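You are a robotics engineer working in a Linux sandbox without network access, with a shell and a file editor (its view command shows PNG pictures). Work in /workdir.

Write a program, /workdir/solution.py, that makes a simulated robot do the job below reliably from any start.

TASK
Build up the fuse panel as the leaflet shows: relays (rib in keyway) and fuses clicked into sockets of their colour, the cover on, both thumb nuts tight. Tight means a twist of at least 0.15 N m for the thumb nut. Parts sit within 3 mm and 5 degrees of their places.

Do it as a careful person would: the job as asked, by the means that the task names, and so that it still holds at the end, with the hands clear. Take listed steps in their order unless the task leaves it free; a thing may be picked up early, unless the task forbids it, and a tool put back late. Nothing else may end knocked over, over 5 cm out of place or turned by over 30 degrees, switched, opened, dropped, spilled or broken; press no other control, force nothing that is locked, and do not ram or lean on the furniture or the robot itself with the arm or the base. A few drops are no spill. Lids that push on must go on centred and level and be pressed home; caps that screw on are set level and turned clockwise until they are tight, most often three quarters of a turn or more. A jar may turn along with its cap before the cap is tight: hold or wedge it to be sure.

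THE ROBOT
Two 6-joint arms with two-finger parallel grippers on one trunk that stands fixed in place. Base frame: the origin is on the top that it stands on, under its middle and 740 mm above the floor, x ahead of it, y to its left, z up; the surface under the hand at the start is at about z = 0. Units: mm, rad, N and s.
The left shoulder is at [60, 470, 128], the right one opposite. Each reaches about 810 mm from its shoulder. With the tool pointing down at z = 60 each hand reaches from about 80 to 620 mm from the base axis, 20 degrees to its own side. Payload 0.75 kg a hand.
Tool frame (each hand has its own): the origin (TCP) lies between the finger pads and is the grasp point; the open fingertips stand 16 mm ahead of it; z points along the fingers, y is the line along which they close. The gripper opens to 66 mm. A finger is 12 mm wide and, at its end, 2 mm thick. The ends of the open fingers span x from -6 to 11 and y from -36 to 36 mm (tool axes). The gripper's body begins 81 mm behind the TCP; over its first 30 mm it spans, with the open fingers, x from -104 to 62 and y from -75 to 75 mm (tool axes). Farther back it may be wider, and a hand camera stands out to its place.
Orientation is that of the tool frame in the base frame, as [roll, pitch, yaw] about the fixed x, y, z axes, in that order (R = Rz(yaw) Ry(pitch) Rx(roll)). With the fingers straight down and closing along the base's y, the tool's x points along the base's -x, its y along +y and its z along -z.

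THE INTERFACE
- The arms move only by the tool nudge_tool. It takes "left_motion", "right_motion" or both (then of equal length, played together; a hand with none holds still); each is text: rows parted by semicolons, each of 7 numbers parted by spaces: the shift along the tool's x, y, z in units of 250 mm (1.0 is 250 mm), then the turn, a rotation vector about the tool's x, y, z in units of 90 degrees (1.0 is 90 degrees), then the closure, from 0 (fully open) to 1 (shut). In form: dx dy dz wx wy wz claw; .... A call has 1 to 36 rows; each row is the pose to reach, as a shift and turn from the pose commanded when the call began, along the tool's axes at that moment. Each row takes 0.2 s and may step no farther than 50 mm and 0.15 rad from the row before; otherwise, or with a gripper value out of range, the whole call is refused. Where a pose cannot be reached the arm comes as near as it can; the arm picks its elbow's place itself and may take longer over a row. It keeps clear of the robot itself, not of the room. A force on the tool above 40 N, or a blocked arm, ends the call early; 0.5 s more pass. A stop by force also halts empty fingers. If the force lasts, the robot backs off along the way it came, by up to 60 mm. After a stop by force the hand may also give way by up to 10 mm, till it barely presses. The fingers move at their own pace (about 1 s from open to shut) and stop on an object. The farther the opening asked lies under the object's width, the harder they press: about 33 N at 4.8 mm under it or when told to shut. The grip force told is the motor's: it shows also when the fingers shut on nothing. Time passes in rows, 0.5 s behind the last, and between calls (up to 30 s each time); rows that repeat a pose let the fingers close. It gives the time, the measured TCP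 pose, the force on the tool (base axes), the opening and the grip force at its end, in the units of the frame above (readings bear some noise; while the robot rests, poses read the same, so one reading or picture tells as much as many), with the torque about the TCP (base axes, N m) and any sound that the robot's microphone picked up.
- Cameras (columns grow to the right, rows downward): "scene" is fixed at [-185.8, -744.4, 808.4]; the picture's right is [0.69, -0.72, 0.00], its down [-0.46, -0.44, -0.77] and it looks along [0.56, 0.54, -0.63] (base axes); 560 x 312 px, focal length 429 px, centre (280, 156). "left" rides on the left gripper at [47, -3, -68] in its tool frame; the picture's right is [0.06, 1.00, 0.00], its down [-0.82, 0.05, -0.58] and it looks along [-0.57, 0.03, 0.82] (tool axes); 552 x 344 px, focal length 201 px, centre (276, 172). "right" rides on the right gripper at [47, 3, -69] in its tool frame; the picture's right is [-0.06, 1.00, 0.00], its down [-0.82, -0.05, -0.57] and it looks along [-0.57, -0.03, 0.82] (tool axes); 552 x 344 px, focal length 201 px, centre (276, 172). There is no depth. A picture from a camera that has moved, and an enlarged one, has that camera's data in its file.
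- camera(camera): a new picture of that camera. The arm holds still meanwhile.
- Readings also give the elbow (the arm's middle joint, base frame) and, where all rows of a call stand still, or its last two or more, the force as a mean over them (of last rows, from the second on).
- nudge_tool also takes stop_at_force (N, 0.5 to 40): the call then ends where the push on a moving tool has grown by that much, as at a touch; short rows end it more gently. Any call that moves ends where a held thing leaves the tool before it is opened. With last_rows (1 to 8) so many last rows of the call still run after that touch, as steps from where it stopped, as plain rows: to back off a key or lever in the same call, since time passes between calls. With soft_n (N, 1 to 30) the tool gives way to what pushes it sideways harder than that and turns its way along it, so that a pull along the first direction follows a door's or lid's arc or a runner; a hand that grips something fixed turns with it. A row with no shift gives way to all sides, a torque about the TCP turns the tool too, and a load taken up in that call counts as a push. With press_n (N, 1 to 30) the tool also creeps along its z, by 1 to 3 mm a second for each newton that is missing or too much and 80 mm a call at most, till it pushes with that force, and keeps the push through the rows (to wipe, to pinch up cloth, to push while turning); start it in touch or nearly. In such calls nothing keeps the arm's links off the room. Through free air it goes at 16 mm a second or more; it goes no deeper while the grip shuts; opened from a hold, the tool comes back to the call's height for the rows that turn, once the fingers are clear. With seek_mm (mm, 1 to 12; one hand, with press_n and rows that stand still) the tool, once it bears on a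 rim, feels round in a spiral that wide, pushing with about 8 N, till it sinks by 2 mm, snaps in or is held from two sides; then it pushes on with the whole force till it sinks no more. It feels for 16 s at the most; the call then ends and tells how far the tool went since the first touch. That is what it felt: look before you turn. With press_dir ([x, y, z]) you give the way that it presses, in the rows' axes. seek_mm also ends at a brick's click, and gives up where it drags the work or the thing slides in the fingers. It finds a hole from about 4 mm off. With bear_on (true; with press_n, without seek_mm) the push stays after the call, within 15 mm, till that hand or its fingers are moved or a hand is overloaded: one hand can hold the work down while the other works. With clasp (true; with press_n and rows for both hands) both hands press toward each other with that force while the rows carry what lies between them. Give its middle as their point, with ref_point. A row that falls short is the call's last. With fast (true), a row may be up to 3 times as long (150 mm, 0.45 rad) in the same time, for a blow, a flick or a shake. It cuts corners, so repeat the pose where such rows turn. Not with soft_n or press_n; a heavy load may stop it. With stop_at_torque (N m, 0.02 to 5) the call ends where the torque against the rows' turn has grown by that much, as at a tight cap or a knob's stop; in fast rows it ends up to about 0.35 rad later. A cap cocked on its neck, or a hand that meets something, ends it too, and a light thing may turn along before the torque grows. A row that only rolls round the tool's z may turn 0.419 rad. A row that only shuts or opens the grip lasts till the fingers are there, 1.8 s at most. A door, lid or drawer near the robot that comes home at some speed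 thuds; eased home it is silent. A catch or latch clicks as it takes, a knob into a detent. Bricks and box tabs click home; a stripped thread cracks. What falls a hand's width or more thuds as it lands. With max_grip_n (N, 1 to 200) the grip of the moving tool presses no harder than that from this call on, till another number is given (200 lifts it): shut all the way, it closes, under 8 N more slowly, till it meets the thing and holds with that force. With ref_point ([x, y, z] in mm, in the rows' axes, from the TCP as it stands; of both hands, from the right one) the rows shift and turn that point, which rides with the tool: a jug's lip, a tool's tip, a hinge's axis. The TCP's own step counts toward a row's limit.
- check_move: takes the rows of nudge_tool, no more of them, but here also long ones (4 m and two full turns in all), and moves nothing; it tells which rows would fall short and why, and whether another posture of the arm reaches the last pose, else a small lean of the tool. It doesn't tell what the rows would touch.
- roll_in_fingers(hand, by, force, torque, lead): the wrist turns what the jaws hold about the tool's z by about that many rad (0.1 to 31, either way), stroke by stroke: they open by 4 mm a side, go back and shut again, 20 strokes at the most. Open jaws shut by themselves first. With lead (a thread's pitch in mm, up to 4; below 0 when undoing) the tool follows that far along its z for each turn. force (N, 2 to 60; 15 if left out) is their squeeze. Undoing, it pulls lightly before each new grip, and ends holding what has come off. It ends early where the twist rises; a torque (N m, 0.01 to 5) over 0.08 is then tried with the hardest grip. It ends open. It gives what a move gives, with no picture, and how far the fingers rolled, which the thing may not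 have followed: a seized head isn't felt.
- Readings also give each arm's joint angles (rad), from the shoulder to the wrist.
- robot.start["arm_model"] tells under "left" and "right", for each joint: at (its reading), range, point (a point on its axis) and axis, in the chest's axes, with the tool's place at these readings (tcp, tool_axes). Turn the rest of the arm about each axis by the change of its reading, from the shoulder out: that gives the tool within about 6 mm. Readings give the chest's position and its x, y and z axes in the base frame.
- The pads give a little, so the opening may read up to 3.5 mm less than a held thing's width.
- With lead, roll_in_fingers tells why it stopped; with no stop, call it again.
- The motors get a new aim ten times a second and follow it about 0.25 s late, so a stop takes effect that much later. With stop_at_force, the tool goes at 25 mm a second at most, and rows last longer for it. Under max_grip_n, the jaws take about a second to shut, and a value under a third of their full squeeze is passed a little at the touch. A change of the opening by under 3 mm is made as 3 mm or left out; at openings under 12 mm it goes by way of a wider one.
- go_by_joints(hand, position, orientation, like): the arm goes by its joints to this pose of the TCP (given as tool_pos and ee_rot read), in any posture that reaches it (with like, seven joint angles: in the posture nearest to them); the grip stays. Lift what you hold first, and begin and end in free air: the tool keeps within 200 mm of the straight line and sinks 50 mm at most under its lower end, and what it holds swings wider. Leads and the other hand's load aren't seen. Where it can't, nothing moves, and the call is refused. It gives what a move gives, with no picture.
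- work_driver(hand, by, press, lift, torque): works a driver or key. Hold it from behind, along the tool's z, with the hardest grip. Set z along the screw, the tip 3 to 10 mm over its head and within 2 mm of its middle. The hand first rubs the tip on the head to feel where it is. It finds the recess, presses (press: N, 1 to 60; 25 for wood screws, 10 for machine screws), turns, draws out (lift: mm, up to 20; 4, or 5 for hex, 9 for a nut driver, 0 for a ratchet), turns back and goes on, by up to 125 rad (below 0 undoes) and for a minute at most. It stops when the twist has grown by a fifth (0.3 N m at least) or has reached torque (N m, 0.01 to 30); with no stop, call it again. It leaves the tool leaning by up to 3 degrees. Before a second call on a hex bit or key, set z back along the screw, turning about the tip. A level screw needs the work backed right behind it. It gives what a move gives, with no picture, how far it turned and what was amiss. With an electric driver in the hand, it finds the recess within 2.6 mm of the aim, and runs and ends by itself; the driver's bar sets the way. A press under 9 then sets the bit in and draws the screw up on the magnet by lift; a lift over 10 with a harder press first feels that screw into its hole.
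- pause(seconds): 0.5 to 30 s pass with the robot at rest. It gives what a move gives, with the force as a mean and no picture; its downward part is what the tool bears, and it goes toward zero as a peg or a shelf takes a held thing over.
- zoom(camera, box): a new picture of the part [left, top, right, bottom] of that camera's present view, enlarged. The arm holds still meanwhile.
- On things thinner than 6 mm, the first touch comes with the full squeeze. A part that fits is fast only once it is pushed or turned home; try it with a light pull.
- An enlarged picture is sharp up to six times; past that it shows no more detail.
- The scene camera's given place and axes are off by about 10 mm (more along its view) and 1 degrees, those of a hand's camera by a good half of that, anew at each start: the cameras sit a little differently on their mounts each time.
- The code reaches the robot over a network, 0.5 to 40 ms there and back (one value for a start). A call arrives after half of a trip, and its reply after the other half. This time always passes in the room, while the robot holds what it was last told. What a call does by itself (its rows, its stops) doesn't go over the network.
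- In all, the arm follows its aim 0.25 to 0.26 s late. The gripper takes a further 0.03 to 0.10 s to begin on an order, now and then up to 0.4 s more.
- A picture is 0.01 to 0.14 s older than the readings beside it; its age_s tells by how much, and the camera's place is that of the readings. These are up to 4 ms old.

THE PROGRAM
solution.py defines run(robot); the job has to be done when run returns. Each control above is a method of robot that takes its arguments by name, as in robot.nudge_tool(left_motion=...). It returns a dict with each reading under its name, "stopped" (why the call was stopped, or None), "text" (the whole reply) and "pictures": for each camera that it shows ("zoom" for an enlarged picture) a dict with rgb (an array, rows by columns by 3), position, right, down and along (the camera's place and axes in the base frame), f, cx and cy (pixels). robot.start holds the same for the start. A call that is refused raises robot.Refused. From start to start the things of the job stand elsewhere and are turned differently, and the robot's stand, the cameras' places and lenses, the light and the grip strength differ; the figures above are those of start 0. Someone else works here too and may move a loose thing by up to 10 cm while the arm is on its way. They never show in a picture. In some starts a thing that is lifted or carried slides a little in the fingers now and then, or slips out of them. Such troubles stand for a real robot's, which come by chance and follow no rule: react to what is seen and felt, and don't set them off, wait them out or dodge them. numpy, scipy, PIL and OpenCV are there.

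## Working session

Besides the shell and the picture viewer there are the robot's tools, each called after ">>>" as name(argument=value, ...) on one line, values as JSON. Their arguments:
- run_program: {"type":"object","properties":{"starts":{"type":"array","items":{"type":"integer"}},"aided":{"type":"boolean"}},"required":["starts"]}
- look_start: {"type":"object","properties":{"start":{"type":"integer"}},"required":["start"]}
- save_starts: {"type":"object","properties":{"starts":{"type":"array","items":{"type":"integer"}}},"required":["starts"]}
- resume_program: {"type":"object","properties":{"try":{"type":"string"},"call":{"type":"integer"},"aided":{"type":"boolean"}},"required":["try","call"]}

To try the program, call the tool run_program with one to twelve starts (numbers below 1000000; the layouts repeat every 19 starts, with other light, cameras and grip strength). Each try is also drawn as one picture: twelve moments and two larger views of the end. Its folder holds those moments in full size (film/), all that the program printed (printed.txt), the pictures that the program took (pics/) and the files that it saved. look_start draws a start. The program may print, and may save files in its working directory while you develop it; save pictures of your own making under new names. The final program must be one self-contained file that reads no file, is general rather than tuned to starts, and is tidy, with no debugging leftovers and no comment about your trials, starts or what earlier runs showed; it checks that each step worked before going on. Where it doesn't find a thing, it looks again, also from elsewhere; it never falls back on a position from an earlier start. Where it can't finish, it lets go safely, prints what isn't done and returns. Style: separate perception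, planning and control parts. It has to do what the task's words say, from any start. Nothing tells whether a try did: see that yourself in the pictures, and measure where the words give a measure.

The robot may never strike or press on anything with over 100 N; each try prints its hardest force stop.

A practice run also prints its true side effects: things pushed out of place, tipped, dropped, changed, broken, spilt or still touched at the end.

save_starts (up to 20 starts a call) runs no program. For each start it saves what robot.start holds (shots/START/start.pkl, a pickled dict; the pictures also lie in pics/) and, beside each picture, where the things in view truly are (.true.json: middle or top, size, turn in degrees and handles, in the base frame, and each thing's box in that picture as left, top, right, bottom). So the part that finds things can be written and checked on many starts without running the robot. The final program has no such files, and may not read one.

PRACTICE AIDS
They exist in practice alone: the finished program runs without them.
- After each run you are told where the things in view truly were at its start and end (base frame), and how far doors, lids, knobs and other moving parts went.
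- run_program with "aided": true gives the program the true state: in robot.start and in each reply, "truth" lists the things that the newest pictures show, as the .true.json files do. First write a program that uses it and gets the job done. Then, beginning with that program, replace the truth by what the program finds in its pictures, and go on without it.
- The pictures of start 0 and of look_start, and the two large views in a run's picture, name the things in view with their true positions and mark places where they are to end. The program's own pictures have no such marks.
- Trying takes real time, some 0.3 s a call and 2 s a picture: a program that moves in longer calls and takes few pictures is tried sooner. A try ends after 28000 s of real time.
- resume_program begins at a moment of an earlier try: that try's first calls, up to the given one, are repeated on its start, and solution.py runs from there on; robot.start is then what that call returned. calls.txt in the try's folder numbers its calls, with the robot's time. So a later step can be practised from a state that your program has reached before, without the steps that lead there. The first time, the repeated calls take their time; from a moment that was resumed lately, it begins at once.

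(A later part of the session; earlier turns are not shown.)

```bash
cd /workdir; cat src/3_control.py; cat x1.py h.py hooks.py cfg.py
```

```text
# ======================================================================================
# Control
# ======================================================================================

class Trouble(Exception):
    """A step did not work out. place is where things may have changed, if anywhere."""

    def __init__(self, what, place=None):
        super().__init__(what)
        self.place = place


class Arm:
    """One arm with its gripper and camera.

    Poses and joint angles are true ones: readings plus the calibrated offsets. The motors
    are aimed beyond the wanted angles to make up for sag and friction. load is the thing
    in the fingers, with its pose in the tool's frame.
    """

    STIFFNESS = np.array([43.0, 265.0, 227.0, 78.0, 37.0, 10.4])
    CLOSE_ENOUGH = np.array([0.7, 0.8, 1.0, 2.0, 2.0, 4.0]) / 1000
    FULL_WIDTH = 66.0

    def __init__(self, robot, side):
        self.robot, self.side = robot, side
        self.sign = 1 if side == "left" else -1
        self.reading = robot.start
        self.chain = Chain(np.array(self.reading["chest position"]) + [60, self.sign * 470, 0])
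        self.home = np.array([self.sign * 0.25, -0.55, 1.75, 0.0, 1.7, 0.0])
        self.offsets = np.zeros(6)
        self.mount_error = np.zeros(6)
        self.mount = inv(self.read_pose()) @ camera_frame(robot.start["pictures"][side])
        self.gains = table_gains(robot.start["pictures"][side]["rgb"])
        self.lens = View(robot.start["pictures"][side], np.eye(4), self.gains)
        self.aim = self.read_joints()
        self.aim_known = False
        self.closure = 0.0
        self.heard = []
        self.load = None

    # ---- readings

    def read_pose(self):
        R = Rotation.from_euler("xyz", self.reading[self.side + "_ee_rot"]).as_matrix()
        return frame(R, self.reading[self.side + "_tool_pos"])

    def read_joints(self):
        signs = [-self.sign, 1, 1, -self.sign, 1, -self.sign]
        told = np.delete(self.reading[self.side + "_joint angles"], 2) * signs
        return (told + self.chain.joints(self.read_pose())) / 2

    @property
    def q(self):
        return self.read_joints() + self.offsets

    @property
    def pose(self):
        return self.chain.tool(self.q)

    @property
    def width(self):
        return self.reading[self.side + "_width"]

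    @property
    def force(self):
        return np.array(self.reading[self.side + "_wrist_force"])

    @property
    def touching(self):
        return self.force[2] > 9 or norm(self.force) > 16

    @property
    def hand(self):
        return hand_points(self.width, tuple(self.load.boxes()) if self.load else ())

    def camera_pose(self, q):
        return self.chain.tool(q) @ self.mount @ twist(self.mount_error)

    def note(self, reply):
        self.reading = reply
        if reply.get("heard"):
            self.heard.append(str(reply["heard"]))

    def wait(self, seconds=0.5):
        self.note(self.robot.pause(seconds=seconds))

    # ---- rows

    def play(self, q):
        """Per joint: the aim's lead that balances the arm's weight, and the friction's dead band."""
        lever = abs(np.sin(q[1] + self.chain.BEND)) * 5.2 + 3.4
        tilt = np.sin(q[3]) * np.sin(q[4]) * np.sin(q[1] + q[2])
        centre = np.array([0, -2.3 * lever, -9, 4 * tilt, 0, 0])
        band = np.array([2.5, 3.5 + lever, 7, 3, 3, 2])
        return centre / 1000, band / 1000

    def resync(self):
        """Give the motors an absolute aim where the arm stands, so that rows start from a known pose."""
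        q = self.read_joints()
        self.aim = q + self.play(q)[0]
        T = self.chain.tool(self.aim)
        self.note(self.robot.go_by_joints(
            hand=self.side, position=T[:3, 3].tolist(), like=self.reading[self.side + "_joint angles"],
            orientation=Rotation.from_matrix(T[:3, :3]).as_euler("xyz").tolist()))
        self.aim_known = True

    def send(self, aims, **options):
        """Play one row for each aim (joint angles as read). False if the robot ended the move early."""
        for first in range(0, len(aims), 36):
            batch = aims[first:first + 36]
            back = inv(self.chain.tool(self.aim))
            rows = [untwist(back @ self.chain.tool(q)) / ([250] * 3 + [np.pi / 2] * 3) for q in batch]
            text = ";".join(" ".join(f"{v:.6f}" for v in (*row, self.closure)) for row in rows)
            self.note(self.robot.nudge_tool(**{self.side + "_motion": text}, **options))
            self.aim = batch[-1]
            short = self.reading["stopped"] or "as far as" in self.reading["text"]
            if short:
                q = self.read_joints()
                self.aim, self.aim_known = q + self.play(q)[0], False
            if self.load and self.width < 4:
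                lost, self.load = self.load, None
                raise Trouble(f"the {lost} slipped from the fingers", self.pose[:3, 3])
            if short:
                return False
        return True

    def spread(self, aims, pace):
        """Fill in aims so that no row is longer than pace (mm) or turns too far."""
        rows, last = [], self.aim
        for q in aims:
            count = 1
            while True:
                steps = [last + (q - last) * k / count for k in range(count + 1)]
                poses = [self.chain.tool(s) for s in steps]
                worst = max(max(d / pace, a / min(0.14, pace / 100)) for d, a in map(gap, poses, poses[1:]))
                if worst <= 1:
                    break
                count = max(count + 1, int(count * worst))
            rows += steps[1:]
            last = q
        return rows

    # ---- moves

    def follow(self, path, pace=45.0):
        """Go through true joint angles, leading each joint by its play."""
        aims, last = [], self.q
        for q in path:
            centre, band = self.play(q)
            aims.append(q - self.offsets + centre + band * np.clip((q - last) / 0.002, -1, 1))
            last = q
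        return self.send(self.spread(aims, pace))

    def line(self, goal, pace=20.0):
        """Go straight to a pose."""
        start = self.pose
        length, angle = gap(start, goal)
        count = int(max(length / min(pace, 12), angle / 0.06)) + 1
        return self.follow([self.chain.joints(between(start, goal, (k + 1) / count)) for k in range(count)], pace)

    def correct(self, goal, gain=0.7):
        """One step of closed-loop control toward a nearby pose."""
        now = self.read_joints()
        error = self.chain.joints(goal) - self.q
        centre, band = self.play(now)
        way, lead = np.sign(error), self.aim - now
        edge = centre + way * band * 0.8
        lead = np.where(way * (lead - edge) > 0, lead, edge)
        aim = np.where(abs(error) > self.CLOSE_ENOUGH, now + lead + gain * error, self.aim)
        return self.send(self.spread([aim], 8.0))

    def settle(self, goal, within=0.8, tries=8):
        """Come to rest at a nearby pose in free air, giving up at a touch; returns the distance left."""
        for _ in range(tries):
            distance, angle = gap(self.pose, goal)
            if distance < within and angle < deg(within) or self.touching:
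                break
            self.correct(goal)
        return gap(self.pose, goal)[0]

    def pushing(self, q, force):
        """The aim with which the tool, held up at the joint angles q, pushes with a force vector."""
        torque = self.chain.jacobian(q)[:3].T @ np.asarray(force, float) / 1000
        return q - self.offsets + self.play(q)[0] + torque / self.STIFFNESS

    def press(self, at, force, pace=4.0):
        return self.send(self.spread([self.pushing(self.chain.joints(at), force)], pace))

    def roll(self, angle, force):
        """Turn the wrist while pushing with a force vector."""
        aim, count = self.pushing(self.q, force), int(abs(angle) / 0.3) + 1
        aim[5] = self.aim[5]
        self.send(self.spread([aim], 4.0))
        return self.send([aim + np.eye(6)[5] * angle * (k + 1) / count for k in range(count)])

    def relax(self):
        self.press(self.pose, np.zeros(3))

    def grip(self, width):
        """Open or shut the fingers to a width; zero squeezes."""
        self.closure, self.load = float(np.clip(1 - width / self.FULL_WIDTH, 0, 1)), None
        self.send([self.aim] * 2)

    def rise(self, height):
        """Go straight up, as far as the joints allow."""
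        steps = [self.chain.joints(shifted(self.pose, h * Z)) for h in np.linspace(0, height, int(height / 12) + 2)]
        self.follow([np.clip(q, self.chain.LOW - 0.1, self.chain.HIGH + 0.1) for q in steps[1:]], 20.0)

    # ---- camera

    def picture(self, box):
        picture = self.robot.zoom(camera=self.side, box=[float(v) for v in box])["pictures"]["zoom"]
        read = self.chain.joints(camera_frame(picture) @ inv(self.mount))
        view = View(picture, self.camera_pose(read + self.offsets), self.gains)
        view.arm, view.read, view.tool, view.width = self, read, self.chain.tool(read + self.offsets), self.width
        return view

    def view(self, points=None, margin=0.0, hide_fingers=True):
        """A picture of the hand camera, enlarged to the given points plus a margin (mm) if there are any."""
        if points is None:
            view = self.picture([0, 0, *self.lens.size])
        else:
            view = self.picture(self.lens.box_around(apply(inv(self.camera_pose(self.q)), points), margin))
        if hide_fingers:
            view.hide_fingers()
        return view

    def panorama(self):
        """Two enlarged pictures that cover the clear upper half of the camera's view."""
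        width, height = self.lens.size / 2
        views = [self.picture([left, 0, left + width, height]) for left in (0.1 * width, 0.9 * width)]
        for view in views:
            view.hide_fingers()
        return views
sc=job.scene; pl=sc.steps[4]
nut=max(sc.of_kind(NUT),key=lambda t:t.place[0])
move=job.planner(nut).straight_in(pl); arm=move.arm; job.take(move)
goal=min(move.place.seats(sc.panel),key=lambda T: abs(arm.chain.joints(T@inv(arm.load.pose))[5]+2.5))
start=shifted(goal,(STUD_HEIGHT-PLATE_HEIGHT)*Z)
job.hover(arm,shifted(start,-18*X)@inv(arm.load.pose))
seat=job.line_up(arm,start)
grip=arm.load.pose; log('grip',grip[:3,3])
at=lambda h: shifted(seat,h*Z)@inv(grip)
def st(tag): log(tag,apply(inv(seat),(arm.pose@grip)[:3,3]),arm.force,arm.reading['right_ft_torque'],arm.width,arm.q[5].round(3),(arm.aim-arm.read_joints())[5].round(3))
def pic(tag): u=arm.view(seat[:3,3],25,hide_fingers=False); snap(u,[],tag)
arm.line(at(6)); arm.settle(at(5),.6); st('settled'); pic('above')
for h in (2,0,-2,-4,-6):
    arm.line(at(h),5); st(h)
    if arm.force[2]>5: break
arm.press(arm.pose,-6*Z); st('pressed'); pic('on')
save(job,f'state{robot.n:04d}.pkl',robot.n); keep('seat',(seat,grip))
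for k in range(3): arm.roll(1.7,-6*Z); st('roll')
arm.press(arm.pose,9*Z); st('pull'); arm.relax(); st('relax'); pic('turned')
arm.load=None
for k in range(4):
    arm.note(robot.roll_in_fingers(hand=arm.side,by=20,force=15,torque=0.25,lead=1.0)); st('rolled'); log([l for l in arm.reading['text'].splitlines() if not l.startswith(('left','right','chest'))],robot.t); pic('rolled')
"""Dev harness: logging, overlays, checkpoints."""
import fp
from dev import *
ALL=[FUSE,RELAY,NUT,COVER,LEAFLET,*RACKS]
class P(pickle.Pickler):
    def persistent_id(s,o):
        if isinstance(o,Kind): return ALL.index(o)
        if isinstance(o,Spy): return 'robot'
def load(path,robot=None):
    class U(pickle.Unpickler):
        def persistent_load(s,i): return robot if i=='robot' else ALL[i]
    job,n=U(open(path,'rb')).load()
    fresh=Scene()
    for k,v in vars(fresh).items():
        if not hasattr(job.scene,k): setattr(job.scene,k,v)
    sc=job.scene
    if hasattr(sc,'sockets'):
        for o,p in zip(sc.sockets,sc.places): p.filled=o.filled; p.fast=getattr(o,'clicked',False)
        sc.places[17].filled=getattr(sc,'covered',False); del sc.sockets
        for t in sc.of_kind(NUT): t.pose=frame(None,[*t.place[:2],10])
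    return job,n
def save(job,path,n): P(open(path,'wb')).dump((job,n))
class Spy:
    def __init__(s,r): s.r=r; s.start=r.start; s.n=0; s.t=0; s.wall=0; s.truth=[]; s.pics=0; s.last={}
    def __getattr__(s,n):
        f=getattr(s.r,n)
        def g(**k):
            t=time.time(); o=f(**k); s.wall+=time.time()-t; s.n+=1; s.t=o.get('time_s',s.t); s.last=o
            if n in('zoom','camera'): s.truth=o.get('truth') or []; s.pics+=1
            if o.get('heard'): log('   heard',o['heard'],n)
            if o.get('stopped'): log('   STOP',n,str(o['stopped'])[:150])
            elif 'as far as' in o.get('text',''): log('   SHORT',n)
            return o
        return g
SENDS=[]; R=[None]; T0=time.time(); N=[0]; LOG=[None]
def log(*a):
    if LOG[0] is None: LOG[0]=open('log.txt','w',buffering=1)
    print(f'{R[0].n if R[0] else 0}',*a,file=LOG[0])
def snap(view,things,tag,panel=None):
    im=bgr(view)
    for t in things:
        for b in t.boxes(): wire(im,view,b)
    if panel is not None: dots(im,view,apply(panel,LABEL_OUTLINE[0]),r=.7)
    n=R[0].n if R[0] else 0
    cv2.imwrite(f'd{n:04d}_{tag.split()[0]}.jpg',text(im,f'{n} {tag}'))
def rel(T): v=untwist(T); return f'{v[:3].round(1)} {np.degrees(v[3:]).round(1)}'
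def wrap(owner,name):
    def deco(g):
        f=getattr(owner,name); setattr(owner,name,lambda *a,**k: g(f,*a,**k)); return g
    return deco
def keep(name,obj):
    with open(name+'.pkl','wb') as f: P(f).dump(obj)
def small(v):
    v=copy.copy(v); v.rgb=v.rgb.astype(np.float16); v.clear=v.clear.astype(np.uint8); v.arm=None; return v
def unkeep(path):
    class U(pickle.Unpickler):
        def persistent_load(s,i): return None if i=='robot' else ALL[i]
    def fix(o):
        if isinstance(o,View): o.rgb=o.rgb.astype(np.float32); o.clear=o.clear.astype(np.float32)
        elif isinstance(o,(list,tuple)): [fix(x) for x in o]
        return o
    return fix(U(open(path,'rb')).load())
def install():
    import hooks; hooks.install()
def run(robot):
    robot=R[0]=Spy(robot); cfg=json.load(open('/workdir/tmp/cfg.json')); install()
    s=int(os.getcwd().split('start')[-1]); state=cfg.get('state','').replace('%',str(s))
    try:
        if robot.start.get('time_s',0)>1:
            job,robot.n=load('/workdir/'+state,robot)
            t=max(a.reading['time_s'] for a in job.arms)
            if abs(t-robot.start['time_s'])>8: print('STATE MISMATCH',t,robot.start['time_s'])
        else:
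            job=Job(robot); job.calibrate(); job.survey()
        exec(cfg['do'],dict(globals(),job=job,robot=robot))
    except SystemExit as e: print('EXIT',e)
    finally:
        try: save(job,f'state{robot.n:04d}.pkl',robot.n); keep('sends',SENDS)
        except Exception as e: print(e)
        print(f'calls {robot.n} sim {robot.t:.0f} wall {time.time()-T0:.0f} in calls {robot.wall:.0f} pics {robot.pics}')
from h import *
def install():
    @wrap(Job,'attempt')
    def _(f,job,step,*a):
        save(job,f'state{R[0].n:04d}.pkl',R[0].n); log(f'== {step.__name__} sim {R[0].t:.0f} wall {time.time()-T0:.0f}')
        return f(job,step,*a)
    @wrap(Trouble,'__init__')
    def _(f,s,*a): log('  TROUBLE',*a); return f(s,*a)
    @wrap(Scene,'update')
    def _(f,sc,views,close=False):
        t=time.time(); keep(f'upd{R[0].n:04d}',([small(v) for v in views],sc,close)) if len(views)<3 else 0
        f(sc,views,close)
        if len(views)<3:
            for v in views: snap(v,sc.things+sc.fixtures,'update')
        seen=[t for t in sc.things if max(v.shows(t.place) for v in views)>.5]
        log(f'  update {time.time()-t:.1f}s',[f'{t.colour[:2]}{t.kind.name[0]} {t.score:.2f} {t.place.round().astype(int)}' for t in seen],'missing',[f'{c} {k.name}' for c,k in sc.missing(sc.things)])
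    @wrap(fp,'find_again')
    def _(f,view,thing,*a):
        r=f(view,thing,*a); snap(view,[r],f'hover {r.score:.2f}'); log(f'  hover {r.score:.2f}',rel(inv(thing.pose)@r.pose)); keep(f'hov{R[0].n:04d}',(small(view),thing)); return r
    @wrap(fp,'fit_in_hand')
    def _(f,views,thing,grip):
        g,s=f(views,thing,grip); snap(views[-1],[Thing(thing.kind,'',views[-1].tool@g)],f'hand {s:.2f}'); log(f'  hand {s:.2f}',rel(inv(grip)@g))
        keep(f'hand{R[0].n:04d}',([small(v) for v in views],thing,grip)); return g,s
    @wrap(fp,'fit_labels')
    def _(f,views,guess,reaches,*a):
        r=f(views,guess,reaches,*a)
        if len(reaches)==4: snap(views[0],[],f'sight {r.matched}',r.pose); log(f'  labels {r.matched} {r.share:.2f}',rel(inv(guess)@r.pose))
        return r
    @wrap(Job,'take')
    def _(f,job,m):
        T=m.thing.pose@m.hold.tool
        log(f' take {m.thing} {m.thing.place.round()} {m.arm.side} cost {m.cost:.1f} open {m.opening:.0f} tilt {np.degrees(np.arccos(-T[2,2])):.0f} ->',m.place or (m.goal[:3,3].round() if m.goal is not None else None))
        f(job,m); log('  width',m.arm.width)
    @wrap(Arm,'settle')
    def _(f,arm,goal,*a):
        n=R[0].n; r=f(arm,goal,*a); log(f'   settle x{R[0].n-n} {(arm.pose[:3,3]-goal[:3,3]).round(1)} F {arm.force}'); return r
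    @wrap(Arm,'press')
    def _(f,arm,at,force,*a):
        r=f(arm,at,force,*a); log(f'   press {norm(force):.0f} z {at[2,3]:.1f} moved {(arm.pose[:3,3]-at[:3,3]).round(1)} F {arm.force} w {arm.width}'); return r
    @wrap(Job,'push_in')
    def _(f,job,arm,seat):
        r=f(job,arm,seat); log('  pushed',r,rel(inv(seat)@arm.pose@arm.load.pose),'z0',(seat@inv(arm.load.pose))[2,3].round(1)); return r
    @wrap(Job,'insert')
    def _(f,job,m):
        f(job,m); log('  INSERTED',m.place,'clicked' if m.place.fast else 'NOCLICK')
        if not m.place.fast: print('NOCLICK',m.place)
    @wrap(Arm,'send')
    def _(f,arm,aims,**k):
        r=f(arm,aims,**k); SENDS.append((R[0].n,arm.side,arm.aim.copy(),arm.read_joints(),arm.force,np.array(arm.reading[arm.side+'_ft_torque']),arm.offsets.copy())); return r
    @wrap(Job,'press_home')
    def _(f,job,s):
        f(job,s); log(' pressed',s,job.busy.side,'lean',np.degrees(np.arccos(-job.busy.pose[2,2])).round(),s.fast)
import json,sys
json.dump({'state':sys.argv[1],'do':sys.argv[2]},open('/workdir/tmp/cfg.json','w'))
```

```bash
cd /workdir; cat src/5_scene.py src/6_planning.py src/7_moves.py
```

```text
# ---- what is where

COLOURS = {"red": [FUSE], "orange": [FUSE], "yellow": [FUSE], "green": [FUSE], "blue": [FUSE, RELAY],
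           "purple": [RELAY], "white": [RELAY], "dark": [NUT]}


class Scene:
    """The panel, its sockets, the loose things, and what only stands in the way."""

    def __init__(self):
        self.panel, self.table = None, None
        self.steps = leaflet_steps()
        self.places = [place for step in self.steps for place in step]
        self.things, self.fixtures, self.clutter = [], [], []
        self.failed_tools = []

    def fitted(self):
        return [Thing(place.kind, place.colour, place.seats(self.panel)[0]) for place in self.places if place.filled]

    def panel_boxes(self):
        boxes = [box.at(self.panel) for box in PANEL_BOXES]
        return boxes + [box for thing in self.fitted() for box in thing.boxes()[:2 if thing.kind is COVER else 1]]

    def boxes(self, without=()):
        """All obstacles. Until the table is surveyed, the arms keep high and do not reach far beyond the panel."""
        if self.table is None:
            far = 400 if self.panel is None else self.panel[0, 3] + 180
            return robot_boxes() + [Box((far, -800, 0), (800, 300, 300)), Box((0, -700, 0), (700, 700, 60))]
        things = [box for thing in self.things + self.fixtures if thing not in without for box in thing.boxes()]
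        return robot_boxes() + self.panel_boxes() + self.clutter + things

    def survey(self, views):
        """Take stock from views that cover the table."""
        chart = Chart(views)
        self.table, self.fixtures, self.things = chart.table(), [], []
        for kind, span in ((LEAFLET, 46), (RACKS[0], 90), (RACKS[1], 90)):
            fixture = chart.search(kind, deg(np.arange(-span, span, 2)))
            if fixture.score > 0.9:
                fixture.pose = fit_footprint(views, fixture)
                self.fixtures.append(fixture)
                chart.explain(fixture.hulls(5)[0])
        self.update(views)
        for box in self.boxes():
            chart.explain(box.corners(25 + box.corners()[:, 2].max() / 3))
        self.clutter = chart.clutter(self.table)

    def of_kind(self, kind):
        return [thing for thing in self.things if thing.kind is kind]

    def on_panel(self, thing):
        return thing.place[2] > PANEL_HEIGHT and self.panel_boxes()[0].beside(thing.place) < 4

    def missing(self, things):
        """How many of each sort of thing the rest of the job needs beyond the given ones."""
        needed = [(place.colour, place.kind) for place in self.places if not place.filled]
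        return collections.Counter(needed) - collections.Counter((thing.colour, thing.kind) for thing in things)

    def find_cover(self, views):
        """The cover in a list, if its handle shows with room for the rest of it."""
        others = Obstacles(robot_boxes() + self.panel_boxes() + [box for thing in self.fixtures for box in thing.boxes()])
        covers = [cover for cover in find_things(views, "dark", [COVER], self.table)
                  if others.clearance(cover.boxes()[1].skin(20)) > -12
                  and cv2.pointPolygonTest(self.table, cover.place[:2], True) > 60]
        return sorted(covers, key=lambda cover: -cover.score)[:1]

    def distractions(self, colour):
        """Convex solids that could pass for a loose thing of that colour, or that hide the table."""
        hulls = [box.corners(4) for box in robot_boxes() + [WIRES.at(self.panel)]]
        hulls += [socket.label_box(self.panel).corners(3) for socket in SOCKETS if socket.colour == colour]
        hulls += [thing.hulls(3)[0] for thing in self.fitted()]
        for thing in self.fixtures + self.of_kind(COVER):
            if thing.kind is LEAFLET or colour in ("white", "dark"):
                hulls += thing.hulls(6 if thing.kind is LEAFLET else 3)
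        return hulls + [box.corners(4) for box in self.panel_boxes() if colour == "dark"]

    def update(self, views, close=False):
        """Replace what was known of the things that the views should show by what they do show.

        Glare can look like a part, so a faint find, or one on the panel, counts only if its like is missing.
        """
        racks = [fixture for fixture in self.fixtures if fixture.kind is not LEAFLET]
        for rack in racks if close else ():
            rack.pose = fit_footprint(views, rack)
        if self.missing(self.things)["dark", COVER]:
            self.things += self.find_cover([view.without(self.distractions("dark")) for view in views])
        supports = [rack.boxes()[0] for rack in racks] + self.panel_boxes()[:1]
        found, kept = [], self.of_kind(COVER)
        for colour, kinds in COLOURS.items():
            hulls = self.distractions(colour)
            hulls += [corners for thing in found if colour in ("white", "dark") for corners in thing.hulls(3)]
            cleared = [view.without(hulls) for view in views]
            found += find_things(cleared, colour, kinds, self.table, supports)
            for thing in self.things:
                if thing.colour == colour and thing.kind in kinds:
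                    replaced = any(other.colour == colour and norm(other.place - thing.place) < 22 for other in found)
                    if not replaced and all(view.shows(thing.place) < 0.8 for view in cleared):
                        kept.append(thing)
        for thing in found:
            thing.checked = close and max(view.shows(thing.place, 30) for view in views) > 0.9
        self.things = []
        for thing in sorted(found + kept, key=lambda thing: self.on_panel(thing) / 4 - thing.score):
            if self.missing(self.things)[thing.colour, thing.kind] or thing.score > 0.6 and not self.on_panel(thing):
                self.things.append(thing)


# ======================================================================================
# Planning
# ======================================================================================

class Obstacles:
    """Boxes that the arms have to keep clear of."""

    def __init__(self, boxes):
        self.boxes = list(boxes)
        self.turns = np.array([box.pose[:3, :3] for box in self.boxes], np.float32)
        self.centres = np.array([box.pose[:3, 3] for box in self.boxes], np.float32)
        self.halves = np.array([box.half for box in self.boxes], np.float32)
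        self.extents = np.einsum("bij,bj->bi", abs(self.turns), self.halves)

    def clearance(self, points, radii=0.0, limit=30.0):
        """The least distance from the balls to a box, at most limit; negative if they overlap."""
        reach = np.max(radii) + limit
        near = ((self.centres + self.extents > points.min(0) - reach)
                & (self.centres - self.extents < points.max(0) + reach)).all(1)
        if not near.any():
            return limit
        local = (points.astype(np.float32) - self.centres[near, None]) @ self.turns[near]
        beyond = abs(local) - self.halves[near, None]
        distance = norm(np.maximum(beyond, 0)) + np.minimum(beyond.max(2), 0)
        return min(float((distance - radii).min()), limit)


def arm_balls(chain, q):
    """Balls that cover the forearm and the wrist."""
    points = chain.links(q)[0]
    return points[2] + np.linspace(0, 1, 8)[:, None] * (points[3] - points[2]), 45.0


def room(chain, q, obstacles, hand, limit=30.0):
    """Clearance of the hand (points and radii) and the forearm from the obstacles and the table."""
    points, radii = apply(chain.tool(q), hand[0]), hand[1]
    return min(obstacles.clearance(points, radii, limit), float((points[:, 2] - radii).min()) + 1.0,
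               obstacles.clearance(*arm_balls(chain, q), limit))


def route(chain, start, goal, obstacles, hand):
    """Joint angles to pass through from start to goal, or None. Tight ends may stay as tight as they are."""
    ends = [(chain.tool(q)[:3, 3], room(chain, q, obstacles, hand) - 2) for q in (start, goal)]
    chance = np.random.default_rng(0)

    def free(a, b, wanted):
        count = int(np.sum(abs(b - a) * [650, 650, 500, 220, 220, 110]) / 25) + 1
        for k in sorted(range(1, count + 1), key=lambda k: -(k & -k)):
            q = a + (b - a) * k / count
            at = chain.tool(q)[:3, 3]
            needed = min(wanted, *(tight + 0.1 * max(norm(at - end) - 20, 0) for end, tight in ends))
            if room(chain, q, obstacles, hand) < needed:
                return False
        return True

    def raised(q, height, stray):
        lifted = chain.joints(shifted(chain.tool(q), height * np.r_[stray * chance.uniform(-1, 1, 2), 1]))
        if chain.slack(lifted) > 0 and abs(lifted - q).max() < 1:
            return lifted
        bend = np.array([0, -1, stray * chance.uniform(0, 1), 0, 0, 0])
        return np.clip(q + bend * height / 450, chain.LOW, chain.HIGH)

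    def paths():
        yield [goal]
        for height, stray in zip((50, 110, 190, 280) * 8, [0] * 4 + [0.8] * 28):
            yield [raised(start, height, stray), raised(goal, height, stray), goal]
        for height in (30, 80, 160) * 25:
            a, b = raised(start, height, 0.8), raised(goal, height, 0.8)
            c, d = a + chance.uniform(0, 0.5) * (b - a), b + chance.uniform(0, 0.5) * (a - b)
            c[1:3] = d[1:3] = chance.uniform(-0.8, 0.1), chance.uniform(0.9, 1.9)
            yield [a, c, d, b, goal]

    for wanted in (22, 10, 4):
        for path in paths():
            if all(free(a, b, wanted) for a, b in zip([start] + path, path)):
                return path
    return None


def looking_at(arm, point, distance, heading, lean=0.0, aside=0.0):
    """The tool's pose that shows a point in the clear part of the picture, above the fingertips.

    With lean and aside zero the camera sees the point from straight above; heading turns the
    hand about the vertical.
    """
    R = rot(Z, heading) @ DOWN @ rot(X, aside) @ rot(Y, lean + deg(10))
    sight = np.array([-np.sin(deg(10)), 0, np.cos(deg(10))])
    return frame(R, np.asarray(point, float) - R @ (arm.mount[:3, 3] + distance * sight))


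def viewpoints(arm, point, distances, headings):
    """Reachable joint angles for a look at a point, those that look straightest down and are nearest first."""
    found, now = [], arm.q
    leans = deg([0, -15, 15, -30, 30, -45])
    for (rank, distance), heading, lean, aside in itertools.product(enumerate(distances), headings, leans, leans[:5]):
        q = arm.chain.joints(looking_at(arm, point, distance, heading, lean, aside))
        if arm.chain.slack(q) > 0.05:
            found.append((np.hypot(lean, aside) + 0.2 * rank + 0.04 * abs(q - now).sum(), q))
    return [q for _, q in sorted(found, key=lambda one: one[0])]


def arm_boxes(chain, q):
    """Boxes around an arm that stands still."""
    points, _, tool = chain.links(q)
    boxes = [Box((-110, -78, -230), (68, 78, 18), tool)]
    for a, b in ((points[0], points[2]), (points[2], points[3])):
        along = (b - a) / norm(b - a)
        across = rot(Z, q[0]) @ Y
        pose = frame(np.column_stack([np.cross(across, along), across, along]), a)
        boxes.append(Box((-60, -50, -40), (60, 50, norm(b - a) + 40), pose))
    return boxes


def calibration_postures(arm, panel, obstacles, count=11):
    """Views of the panel's labels in postures that differ as much as possible."""
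    chance, hand, found = np.random.default_rng(1), hand_points(66), []
    for _ in range(500):
        target = apply(panel, [-20, arm.sign * chance.uniform(-10, 50), 0])
        pose = looking_at(arm, target, chance.uniform(170, 300), chance.uniform(-np.pi, np.pi),
                          deg(chance.uniform(-35, 28)), deg(chance.uniform(-22, 22)))
        q = arm.chain.joints(pose)
        if arm.chain.slack(q) > 0.05 and room(arm.chain, q, obstacles, hand) >= 30:
            found.append((q * [2, 2, 2, 1, 1.5, 0.6], q))
    chosen = found[:1]
    while 0 < len(chosen) < min(count, len(found)):
        chosen.append(max(found, key=lambda one: min(norm(one[0] - other[0]) for other in chosen)))
    return [q for _, q in sorted(chosen, key=lambda one: one[0][5])]


# ---- how to take a part and where to bring it

HOVER = 42.0
TIP = np.array([3.1, 0.0, 16.0])


class Hold:
    """A way to hold a thing, in its frame: the fingers close along `axis`, point along `approach` and end at `tip`."""

    def __init__(self, kind, axis, approach, tip, cost):
        along = kind.visible @ axis
        self.axis, self.width, self.cost = axis, np.ptp(along), cost
        R = np.column_stack([np.cross(axis, approach), axis, approach])
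        self.tool = frame(R, tip + axis * (along.min() + along.max()) / 2 - R @ TIP)


def fitting_holds(kind):
    """Holds from the part's top, with which it can go into a socket. The slanted ones also reach a lying part."""
    holds = []
    for axis, angle in itertools.product((X, -X, Y, -Y), deg([0, 15, -15, 28, -28, 35, -35, 41, -41, 47, -47])):
        approach, side = rot(axis, angle) @ -Z, np.cross(Z, axis)
        deepest = abs(side) @ kind.size / 2 - 1.3 - 5.1 * np.cos(angle)
        sideways = min(2.5 * abs(np.sin(angle)), deepest if abs(angle) > 0.3 else 0)
        holds.append(Hold(kind, axis, approach, side * np.sign(approach @ side) * sideways + 2.6 * Z, 0.0))
    return holds


FITTING_HOLDS = {kind: fitting_holds(kind) for kind in (FUSE, RELAY)}
FITTING_HOLDS[COVER] = [Hold(COVER, axis, rot(axis, lean) @ -Z, -5 * Z, 2 * abs(lean))
                        for axis in (X, -X) for lean in deg([0, 12, -12, 25, -25, 38, -38])]
FITTING_HOLDS[NUT] = [Hold(NUT, axis, -Z, np.cross(Z, axis) * TIP[0] - 4.5 * Z, 0.0)
                      for axis in (rot(Z, turn) @ X for turn in deg(np.arange(0, 360, 15)))]


def carrying_holds(thing):
    """Holds from above on a thing as it lies."""
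    axes = np.vstack([np.eye(3), -np.eye(3)])
    down = axes[np.argmin(axes @ thing.pose[2, :3])]
    half = abs(down) @ thing.kind.size / 2
    holds = []
    for axis, lean in itertools.product(axes[abs(axes @ down) < 0.5], deg([0, 20, -20, 38, -38, 52, -52])):
        approach, across = rot(axis, lean) @ down, np.cross(axis, down)
        deep = min(half - 1.3 - 5.1 * abs(np.sin(lean)), 5)
        depths = [(deep, 0)] + ([(9 - half, 0.5)] if half > 10 and not axis[2] else [])
        for (depth, cost), shift in itertools.product(depths, (0, 6, -6)):
            tip = depth * down + (shift + 3 * np.sin(lean)) * across
            holds.append(Hold(thing.kind, axis, approach, tip, cost + abs(shift) / 15 + abs(lean) / 3 + abs(axis[2]) * 1.2))
    return holds


def lowest_tip(R):
    """The point of the shut fingertips that touches first when the tool comes down turned by R."""
    return TIP - np.clip(R[2] * 8, -1, 1) * [5.1, 2, 0]


def from_above(tool):
    return tool[2, 2] < -0.5 and abs(tool[2, 1]) < 0.35


def access(arm, tool, obstacles, widths, ease):
    """The widest of the openings with which the hand can come down to a pose, and a cost for tightness; or None.

    ease is how far the joints have to stay from their limits.
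    """
    low = arm.chain.joints(tool)
    if arm.chain.slack(low) < ease:
        return None
    high = arm.chain.joints(shifted(tool, HOVER * Z))
    slack = min(arm.chain.slack(low), arm.chain.slack(high))
    if slack < ease or abs(high - low).max() > 0.5:
        return None
    for width in widths:
        hand = hand_points(width)
        if room(arm.chain, low, obstacles, hand, 8.0) > 0 and room(arm.chain, high, obstacles, hand, 8.0) > 3:
            clear = obstacles.clearance(apply(tool, hand[0]), hand[1], 8.0)
            return width, 1 / (0.5 + clear) + 0.04 / (0.04 + slack) + (widths[0] - width) / 8
    return None


def touches(point, obstacles, ease):
    """Ways to set the shut fingertips on a point, as cost, arm and tool pose; upright ones cost least."""
    found = []
    for heading, lean, aside in itertools.product(deg(np.arange(0, 360, 30)), deg([0, 12, -12, 27, -27, 45]), deg([0, 12, -12, 27, -27])):
        R = rot(Z, heading) @ DOWN @ rot(X, aside) @ rot(Y, lean)
        tool = frame(R, point - R @ lowest_tip(R))
        for arm in obstacles:
            if free := access(arm, tool, obstacles[arm], [0], ease):
                found.append((free[1] + 3 * np.hypot(lean, aside), arm, tool))
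    return sorted(found, key=lambda one: one[0])


class Move:
    """Take a thing with an arm and a hold, and bring it to a pose: a seat in `place`, or else a spot on the table."""

    def __init__(self, thing, arm, hold, opening, cost):
        self.thing, self.arm, self.hold, self.opening, self.cost = thing, arm, hold, opening, cost
        self.goal = self.place = None

    def to(self, goal, place, cost):
        move = copy.copy(self)
        move.goal, move.place, move.cost = goal, place, self.cost + cost
        return move


def cheapest(moves):
    return min(moves, key=lambda move: move.cost, default=None)


class MovePlanner:
    """Plans the moves of one thing. obstacles holds, for each arm, everything but that thing."""

    def __init__(self, thing, obstacles, scene):
        self.thing, self.obstacles, self.scene = thing, obstacles, scene

    def take(self, pose, arm, hold, ease=0.2):
        """The start of a move for the thing at a pose on the table, or None."""
        tool = pose @ hold.tool
        found = from_above(tool) and access(arm, tool, self.obstacles[arm], hold.width + np.array([14, 9, 5]), ease)
        if not found:
            return None
        return Move(self.thing, arm, hold, found[0], found[1] + hold.cost + max(0, tool[2, 2] + 0.65) * 8)

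    def takes(self, holds):
        """The ways to take the thing where it lies, best first; those like a failed one come last."""
        moves = [move for arm in self.obstacles for hold in holds if (move := self.take(self.thing.pose, arm, hold, 0.0))]
        for move in moves:
            tool = self.thing.pose @ move.hold.tool
            move.cost += sum(2.0 for failed in self.scene.failed_tools if all(np.less(gap(failed, tool), (25, 0.3))))
        return sorted(moves, key=lambda move: move.cost)

    def best_seat(self, arm, hold, places):
        """Seat, place and cost for the part in that hold, or None."""
        seats = []
        for place in places:
            for seat in place.seats(self.scene.panel):
                found = access(arm, shifted(seat, place.started * Z) @ hold.tool, self.obstacles[arm], [hold.width + 3], 0.1)
                if found:
                    seats.append((seat, place, found[1] + 1 + hold.tool[2, 2]))
        return min(seats, key=lambda one: one[2], default=None)

    def straight_in(self, places):
        """The best move that ends in one of the places, or None."""
        return cheapest(take.to(*seat) for take in self.takes(FITTING_HOLDS[self.thing.kind])
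                        if (seat := self.best_seat(take.arm, take.hold, places)))

    @functools.cache
    def free_spots(self, count):
        """Free patches of the table with their costs; roomy patches near the panel are best."""
        obstacles = next(iter(self.obstacles.values()))
        grid = [np.array([x, y, 10.0]) for x in range(90, 500, 20) for y in range(-400, 460, 20)]
        rated = [(norm(spot - self.scene.panel[:3, 3]) / 12 - clear, spot) for spot in grid
                 if (clear := obstacles.clearance(spot[None], 0, 65)) > 34 and norm(spot - self.thing.place) > 30]
        spots = []
        for cost, spot in sorted(rated, key=lambda one: one[0]):
            if len(spots) < count and all(norm(spot - other) > 50 for _, other in spots):
                spots.append((cost / 30 + 1.5, spot))
        return spots

    def resting_poses(self, count):
        rests = [(R, height) for R, height, usual in self.thing.kind.rests if usual]
        rests += [(rot(Y, -np.pi / 2), 4.5)] if self.thing.kind is FUSE else []
        return [(cost, frame(rot(Z, yaw) @ R, [spot[0], spot[1], height]))
                for cost, spot in self.free_spots(count) for R, height in rests for yaw in deg(np.arange(0, 360, 30))]

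    def lay_down(self, poses, takes=None):
        """The best move that ends at one of the poses (cost, pose), or None."""
        moves, poses = [], sorted(poses, key=lambda one: one[0])
        for take in takes or self.takes(carrying_holds(self.thing))[:24]:
            for cost, pose in poses:
                if moves and take.cost + cost > cheapest(moves).cost:
                    break
                if put := self.take(pose, take.arm, take.hold):
                    moves.append(take.to(pose, None, cost + put.cost - take.hold.cost))
        return cheapest(moves)

    def to_stage(self, places):
        """The best move to a spot from which the part can go straight into one of the places, or None."""
        seats = {(arm, hold): seat[2] for arm in self.obstacles for hold in FITTING_HOLDS[self.thing.kind]
                 if (seat := self.best_seat(arm, hold, places))}
        stages = []
        for cost, pose in self.resting_poses(24):
            onward = [take.cost + seats[option] for option in seats if (take := self.take(pose, *option))]
            if onward:
                stages.append((cost + min(onward) - 0.1 * len(onward), pose))
        return self.lay_down(stages)

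    def into_the_open(self):
        """The best move to a free spot, if possible one within reach of both arms; or None."""
        return self.lay_down([(cost + abs(pose[1, 3]) / 150, pose) for cost, pose in self.resting_poses(24)[::2]])

    def ease_of_taking(self, pose):
        """The cost of the first way found to take the thing at a pose; infinite if there is none."""
        moved = Thing(self.thing.kind, self.thing.colour, pose)
        holds = sorted(carrying_holds(moved), key=lambda hold: hold.cost)
        takes = (self.take(pose, arm, hold, 0.05) for hold in holds for arm in self.obstacles)
        return min([take.cost for take in itertools.islice(filter(None, takes), 4)], default=np.inf)

    def drag(self):
        """How to slide the thing, with shut fingertips on its top, to where it can be taken: arm, tool pose, shift."""
        place, obstacles = self.thing.place, next(iter(self.obstacles.values()))
        top = np.r_[place[:2], self.thing.top]
        tight = min(obstacles.clearance(place[None]), 14) - 1
        shifts = []
        for length, turn in itertools.product((20, 40, 65, 95), deg(np.arange(0, 360, 15))):
            shift = rot(Z, turn) @ X * length
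            if obstacles.clearance(place + np.linspace(0, 1, 12)[:, None] * shift) > tight:
                shifts.append((length / 6 - obstacles.clearance((place + shift)[None], 0, 45), shift))
        ways = touches(top, self.obstacles, 0.03)[:60]
        for _, shift in sorted(shifts, key=lambda one: one[0]):
            for _, arm, tool in ways:
                if all(access(arm, shifted(tool, share * shift), self.obstacles[arm], [0], 0.03) for share in (1, 0.75, 0.5, 0.25)):
                    return arm, tool, shift
        return None


def free_place(arm, obstacles, scene):
    """A pose on a free patch of the table at which the arm can let go of its load."""
    load = arm.load
    held = (arm.pose @ load.pose)[:3, :3]
    rests = [(rot(Z, turn) @ R @ rot(Z, spin), height) for R, height, _ in load.kind.rests
             for turn in deg(np.arange(0, 360, 30)) for spin in (0, np.pi) if spin == 0 or load.kind is FUSE]
    rests.sort(key=lambda rest: rest[1] / 10 + gap(frame(rest[0]), frame(held))[1] / 3)
    planner = MovePlanner(Thing(load.kind, load.colour, arm.pose @ load.pose), {arm: obstacles}, scene)
    for R, height in rests:
        for _, spot in planner.free_spots(16):
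            pose = frame(R, [spot[0], spot[1], height])
            tool = pose @ inv(load.pose)
            if from_above(shifted(tool, Z)) and access(arm, shifted(tool, 2 * Z), obstacles, [arm.width + 12], 0.1):
                return pose
    raise Trouble(f"there is no place for the {load}")
```

```bash
cd /workdir; sed -n 1,330p src/4_perception.py
```

```text
# ======================================================================================
# Perception
# ======================================================================================

def camera_frame(picture):
    U, _, V = np.linalg.svd(np.column_stack([picture["right"], picture["down"], picture["along"]]))
    return frame(U @ V, picture["position"])


def chroma(rgb):
    return (rgb + 2) / (rgb.sum(-1, keepdims=True) + 6)


def table_gains(rgb):
    """Channel gains that give the green table top its reference hue."""
    rgb = rgb.astype(np.float32)
    shares = chroma(rgb)
    red, green, blue = np.moveaxis(shares, -1, 0)
    table = (green > red + 0.04) & (green > blue) & (red > 0.22) & (rgb.sum(-1) > 200)
    if table.sum() < 500:
        return np.ones(3, np.float32)
    return (TABLE_SHARES / np.median(shares[table], 0)).astype(np.float32)


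def ramp(value, zero, one):
    return np.clip((value - zero) / (one - zero), 0, 1)


def tint(rgb):
    """Hue and saturation as the angle and the length of a complex number."""
    red, green, blue = np.moveaxis(chroma(rgb) - GREY_SHARES, -1, 0)
    return (red - green) * np.float32(0.707) + (red + green - 2 * blue) * np.complex64(0.408j)


def greyness(rgb):
    """1 for grey or white pixels, 0 for the table top and for coloured ones."""
    t = tint(rgb)
    return ramp(-t.real, 0.04, 0.018) * ramp(abs(t), 0.09, 0.05)


def likeness(rgb, colour, vivid=1.0):
    """How well each pixel matches a colour, from 0 to 1; with vivid below 1, paler shades count too."""
    if colour == "table":
        t = tint(rgb)
        return ramp(-t.real, 0.026, 0.042) * ramp(abs(t), 0.17, 0.13) * ramp(rgb.max(-1), 35, 55)
    if colour == "white":
        return greyness(rgb) * ramp(rgb.min(-1), 70, 120)
    if colour == "dark":
        return np.maximum(greyness(rgb) * ramp(rgb.max(-1), 135, 100), ramp(rgb.max(-1), 55, 35))
    hue, least, tolerance = HUES[colour]
    t = tint(rgb) * np.complex64(np.exp(-1j * deg(hue)))
    return (ramp(t.real, 0.65 * least * vivid, 1.35 * least * vivid) * ramp(rgb.max(-1), 20, 40)
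            * ramp(abs(np.angle(t, deg=True)), tolerance + 5, tolerance - 5))


def contrast(rgb, colour, vivid=1.0):
    """An image whose value falls outward across the outline of a thing of that colour."""
    return -np.log(rgb.max(-1) + 10) if colour == "dark" else likeness(rgb, colour, vivid)


def sample(image, uv):
    uv = uv.astype(np.float32)
    return cv2.remap(image, uv[..., 0], uv[..., 1], cv2.INTER_LINEAR, borderMode=cv2.BORDER_REPLICATE)


class View:
    """A picture, balanced on the table's colour and brightness, and the pinhole camera that took it."""

    def __init__(self, picture, pose, gains):
        self.rgb = picture["rgb"].astype(np.float32) * gains
        coarse = self.rgb[::6, ::6]
        table = likeness(coarse, "table") > 0.8
        if table.mean() > 0.05:
            self.rgb *= np.clip(160 / np.median(coarse[table][:, 1]), 0.6, 1.8)
        self.f = picture["f"]
        self.centre = np.array([picture["cx"], picture["cy"]]) - 0.5
        self.size = np.array(self.rgb.shape[1::-1])
        self.pose = pose
        self.clear = np.ones(self.rgb.shape[:2], np.float32)

    @property
    def eye(self):
        return self.pose[:3, 3]

    def depth(self, points):
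        return (points - self.eye) @ self.pose[:3, 2]

    def pixels(self, points):
        local = apply(inv(self.pose), points)
        return self.centre + self.f * local[..., :2] / np.maximum(local[..., 2:], 1e-3)

    def holds(self, uv, border=0):
        return ((uv >= border) & (uv <= self.size - 1 - border)).all(-1)

    def rays(self, uv):
        slope = (np.asarray(uv, float) - self.centre) / self.f
        return np.concatenate([slope, np.ones_like(slope[..., :1])], -1) @ self.pose[:3, :3].T

    def on_level(self, uv, height):
        rays = self.rays(uv)
        return self.eye + rays * (height - self.eye[2]) / np.minimum(rays[..., 2:], -1e-3)

    def paint(self, image, corners, value):
        """Fill the silhouette of a convex solid."""
        corners = corners[self.depth(corners) > 5]
        if len(corners) > 2:
            hull = cv2.convexHull(np.round(np.clip(self.pixels(corners), -1e4, 1e4) * 16).astype(np.int32))
            cv2.fillConvexPoly(image, hull, value, cv2.LINE_8, 4)

    def hide(self, corners):
        """Leave out of account what a convex solid covers."""
        self.paint(self.clear, corners, 0)

    def without(self, hulls):
        """A copy in which the given convex solids are hidden too."""
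        view = copy.copy(self)
        view.clear = self.clear.copy()
        for corners in hulls:
            view.hide(corners)
        return view

    def hide_fingers(self):
        sections = finger_sections(self.width)
        for side, (a, b) in itertools.product((-1, 1), zip(sections, sections[1:])):
            self.hide(apply(self.tool, np.vstack([a, b]) * [1, side, 1]))

    def spotlight(self, point, radius, cell):
        """The surroundings of a point as a camera turned toward it would see them, at cell mm a pixel."""
        spot = copy.copy(self)
        toward = (point - self.eye) / norm(point - self.eye)
        across = np.cross(self.pose[:3, 1], toward)
        across /= norm(across)
        spot.pose = frame(np.column_stack([across, np.cross(toward, across), toward]), self.eye)
        half = int(radius / cell)
        spot.f, spot.centre, spot.size = norm(point - self.eye) / cell, np.array([half, half]), np.full(2, 2 * half + 1)
        uv = self.pixels(self.eye + spot.rays(np.stack(np.meshgrid(*map(np.arange, spot.size)), -1)))
        shrink = min(int(self.f / spot.f) | 1, 9)
        spot.rgb = sample(cv2.blur(self.rgb, (shrink, shrink)), uv)
        spot.clear = sample(self.clear, uv) * self.holds(uv)
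        return spot

    def shows(self, point, radius=22):
        """The share of a point's surroundings that is in the picture and not hidden."""
        return self.spotlight(point, radius, 3.0).clear.mean() if self.depth(point) > 30 else 0.0

    def box_around(self, points, margin):
        """The part of the picture, of the picture's own shape, that holds the points."""
        uv = np.atleast_2d(self.pixels(points))
        pad = margin * self.f / max(np.mean(self.depth(points)), 20)
        low, high = np.clip(uv.min(0) - pad, 0, self.size), np.clip(uv.max(0) + pad, 0, self.size)
        span = self.size * np.clip(((high - low) / self.size).max(), 1 / 6, 1)
        corner = np.clip((low + high - span) / 2, 0, self.size - span)
        return [float(v) for v in (*corner, *(corner + span))]


# ---- fitting an outline to the edges in pictures

def find_steps(image, uv, outward, reach):
    """Along each outward normal: the offset and the height of the nearest strong fall in the image."""
    span = int(np.ceil(reach.max())) + 3
    t = np.arange(-span, span + 1.0)
    along = outward[:, None, ::-1] * [1, -1]
    line = uv[:, None] + t[None, :, None] * outward[:, None]
    profile = sum(sample(image, line + side * along) for side in (-1.2, 0, 1.2)) / 3
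    fall = (profile[:, :-4] + 2 * profile[:, 1:-3] - 2 * profile[:, 3:-1] - profile[:, 4:]) / 3
    t = t[2:-2]
    peak = np.zeros(fall.shape, bool)
    peak[:, 1:-1] = (fall[:, 1:-1] >= fall[:, :-2]) & (fall[:, 1:-1] > fall[:, 2:])
    merit = fall * peak * np.exp(-0.5 * (t / reach[:, None]) ** 2) * (abs(t) <= reach[:, None])
    best, rows = np.clip(merit.argmax(1), 1, len(t) - 2), np.arange(len(uv))
    a, b, c = fall[rows, best - 1], fall[rows, best], fall[rows, best + 1]
    offset = t[best] + np.clip(0.5 * (a - c) / np.minimum(a - 2 * b + c, -1e-6), -0.5, 0.5)
    return offset, np.where(merit[rows, best] > 0, b, 0)


def edge_planes(view, image, pose, outline, reach, least):
    """Matches outline points to edges. Gives the points, their planes through the eye, and how many were tried."""
    points, tangents, outward = outline
    placed = apply(pose, points)
    uv = view.pixels(placed)
    along = view.pixels(apply(pose, points + 0.1 * tangents)) - uv
    normal = along[:, ::-1] * [1, -1] / (norm(along)[:, None] + 1e-9)
    out = view.pixels(apply(pose, points + 0.1 * outward)) - uv
    normal *= np.where((out * normal).sum(1) < 0, -1, 1)[:, None]
    seen = view.holds(uv, 3) & (view.depth(placed) > 20) & (sample(view.clear, uv[None])[0] > 0.9)
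    if not seen.any():
        return np.zeros((0, 3)), np.zeros((0, 4)), 0
    points, uv, normal = points[seen], uv[seen], normal[seen]
    offset, height = find_steps(image, uv, normal, np.clip(reach * view.f / view.depth(placed[seen]), 2, 60))
    edge = uv + offset[:, None] * normal
    planes = np.c_[normal, -((edge - view.centre) * normal).sum(1) / view.f] @ view.pose[:3, :3].T
    planes /= norm(planes)[:, None]
    found = height > least
    return points[found], np.c_[planes, -planes @ view.eye][found], int(seen.sum())


class Fit:
    """The pose near `guess` at which an outline lies on the edges of one or more pictures.

    layers are pairs of a view and an image whose value falls outward across the outline;
    outline(view, pose) gives points, tangents and outward directions in the thing's frame;
    prior is the information that holds the pose at the guess.
    """

    def __init__(self, layers, outline, guess, reaches, prior, least):
        pose = guess.copy()
        for reach in reaches:
            found = [edge_planes(view, image, pose, outline(view, pose), reach, least) for view, image in layers]
            points, planes = np.vstack([f[0] for f in found]), np.vstack([f[1] for f in found])
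            for round_ in range(4):
                miss = (apply(pose, points) * planes[:, :3]).sum(1) + planes[:, 3]
                local = planes[:, :3] @ pose[:3, :3]
                J = np.c_[local, np.cross(points, local)]
                scale = max(0.15, reach / 2 / (1 + round_))
                weight = 1 / (1 + (miss / scale) ** 2) ** 2 / max(scale, 0.3) ** 2
                self.information = (J * weight[:, None]).T @ J
                pull = J.T @ (weight * miss) + prior @ untwist(inv(guess) @ pose)
                pose = pose @ twist(-np.linalg.solve(self.information + prior, pull))
        self.pose = pose
        self.matched = int((abs(miss) < max(0.4, 0.6 * reaches[-1])).sum())
        self.share = self.matched / max(sum(f[2] for f in found), 1)


# ---- things of a known shape

def silhouette(corners, step=1.5):
    """The outline function of a convex solid."""
    def outline(view, pose):
        ring = corners[cv2.convexHull(view.pixels(apply(pose, corners)).astype(np.float32), returnPoints=False)[:, 0]]
        rows = []
        for a, b in zip(ring, np.roll(ring, 1, 0)):
            count = int(norm(b - a) / step)
            rows += [(a + (b - a) * (k + 0.5) / count, b - a) for k in range(count)]
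        points, tangents = (np.array(column) for column in zip(*rows))
        return points, tangents / norm(tangents)[:, None], (points - corners.mean(0)) / 10
    return outline


def evidence(view, colour):
    """Per pixel: how like the body's colour, metal and something dark it is, and whether it counts."""
    maps = [likeness(view.rgb, colour), greyness(view.rgb), likeness(view.rgb, "dark"), np.ones_like(view.clear)]
    return (np.stack(maps, -1) * view.clear[..., None]).astype(np.float32)


# Rows: elsewhere, body, metal, dark trimming, around the metal, around the body.
TEMPLATE_WEIGHTS = np.float32([[0, 0, 0, 0], [1, 0, 0, -0.45], [0, 0.7, 0, -0.3], [0, 0, 1.5, -0.6],
                               [-0.3, -0.25, 0, 0], [-0.7, 0, 0, 0]])


def template(view, kind, pose, rim):
    """Per pixel, what the evidence counts if the thing is at that pose."""
    label = np.zeros(view.size[::-1], np.uint8)
    eye = apply(inv(pose), view.eye)
    front = [(eye - box.pose[:3, 3]) @ outward > -abs(box.half @ outward) for box, _, outward in kind.trimmings]
    for layer in (False, None, True):
        if layer is None:
            view.paint(label, apply(pose, kind.body), 1)
        for (box, look, _), in_front in zip(kind.trimmings, front):
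            if layer is not None and in_front == layer:
                view.paint(label, apply(pose, box.corners()), 2 if look == "metal" else 3)
    brush = np.ones((2 * rim + 1,) * 2, np.uint8)
    for inside, around in ((2, 4), (1, 5)):
        label[(cv2.dilate(np.uint8(label == inside), brush) > 0) & (label == 0)] = around
    return TEMPLATE_WEIGHTS[label]


def level_prior(pose, height, tilt):
    """Information that holds a thing at its height and level, each within the given spread."""
    up = pose[2, :3]
    prior = np.eye(6) * 1e-3
    prior[:3, :3] += np.outer(up, up) / height ** 2
    prior[3:, 3:] += (np.eye(3) - np.outer(up, up)) / tilt ** 2
    return prior


def fit_thing(views, thing, prior, reaches=(3, 1.5, 0.8)):
    layers = [(view, cv2.GaussianBlur(contrast(view.rgb, thing.colour), (0, 0), 0.8)) for view in views]
    return Fit(layers, silhouette(thing.kind.body), thing.pose, reaches, prior, 0.2)


def agreement(view, thing, cell=0.5):
    """The area (mm2) that speaks for the thing at its pose, and its share of the most there could be."""
    spot = view.spotlight(thing.place, thing.kind.radius + 5, cell)
    weights = template(spot, thing.kind, thing.pose, int(2.5 / cell))
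    seen = (weights * evidence(spot, thing.colour)).sum()
    return seen * cell ** 2, seen / max(np.maximum(weights.sum(-1), 0).sum(), 1)


class Matcher:
    """Slides the templates of a kind of thing over the surroundings of a point."""

    def __init__(self, view, point, colour, kind, leeway):
        self.kind = kind
        self.wide, self.narrow = (view.spotlight(point, kind.radius + 5 + extra, 1.0) for extra in (leeway, 0))
        self.maps = evidence(self.wide, colour)

    def match(self, pose):
        """For the thing at a pose on the line of sight: the best score, and the pose shifted there on its level."""
        scores = cv2.matchTemplate(self.maps, template(self.narrow, self.kind, pose, 3), cv2.TM_CCORR)
        _, score, _, corner = cv2.minMaxLoc(scores)
        return score, frame(pose[:3, :3], self.wide.on_level(self.narrow.centre + corner, pose[2, 3]))


def settle_on_edges(view, thing):
    """Refine the pose of a thing that rests on a level; returns the area that speaks for it."""
    spot = view.spotlight(thing.place, thing.kind.radius + 12, 0.33)
    thing.pose = fit_thing([spot], thing, level_prior(thing.pose, 0.15, 0.01), (4, 2, 1)).pose
    area, thing.score = agreement(view, thing)
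    return area


def rests_along(view, point, kind, supports):
    """The ways a thing can rest on the line of sight to a point, on the table or on one of the supports."""
    uv = view.pixels(point)
    for R, height, usual in kind.rests:
        middle = view.on_level(uv, height)
        if all(support.beside(middle) > -5 for support in supports):
            yield R, middle, usual
        for support in supports:
            sunk = kind.size[2] / 2 if R is UP else height
            middle = view.on_level(uv, support.corners()[:, 2].max() + sunk)
            if support.beside(middle) < 3:
                yield R, middle, False


def locate(view, point, colour, kinds, supports=()):
    """The thing of that colour and of one of the kinds that best explains the view near a point, or None."""
    found = []
```

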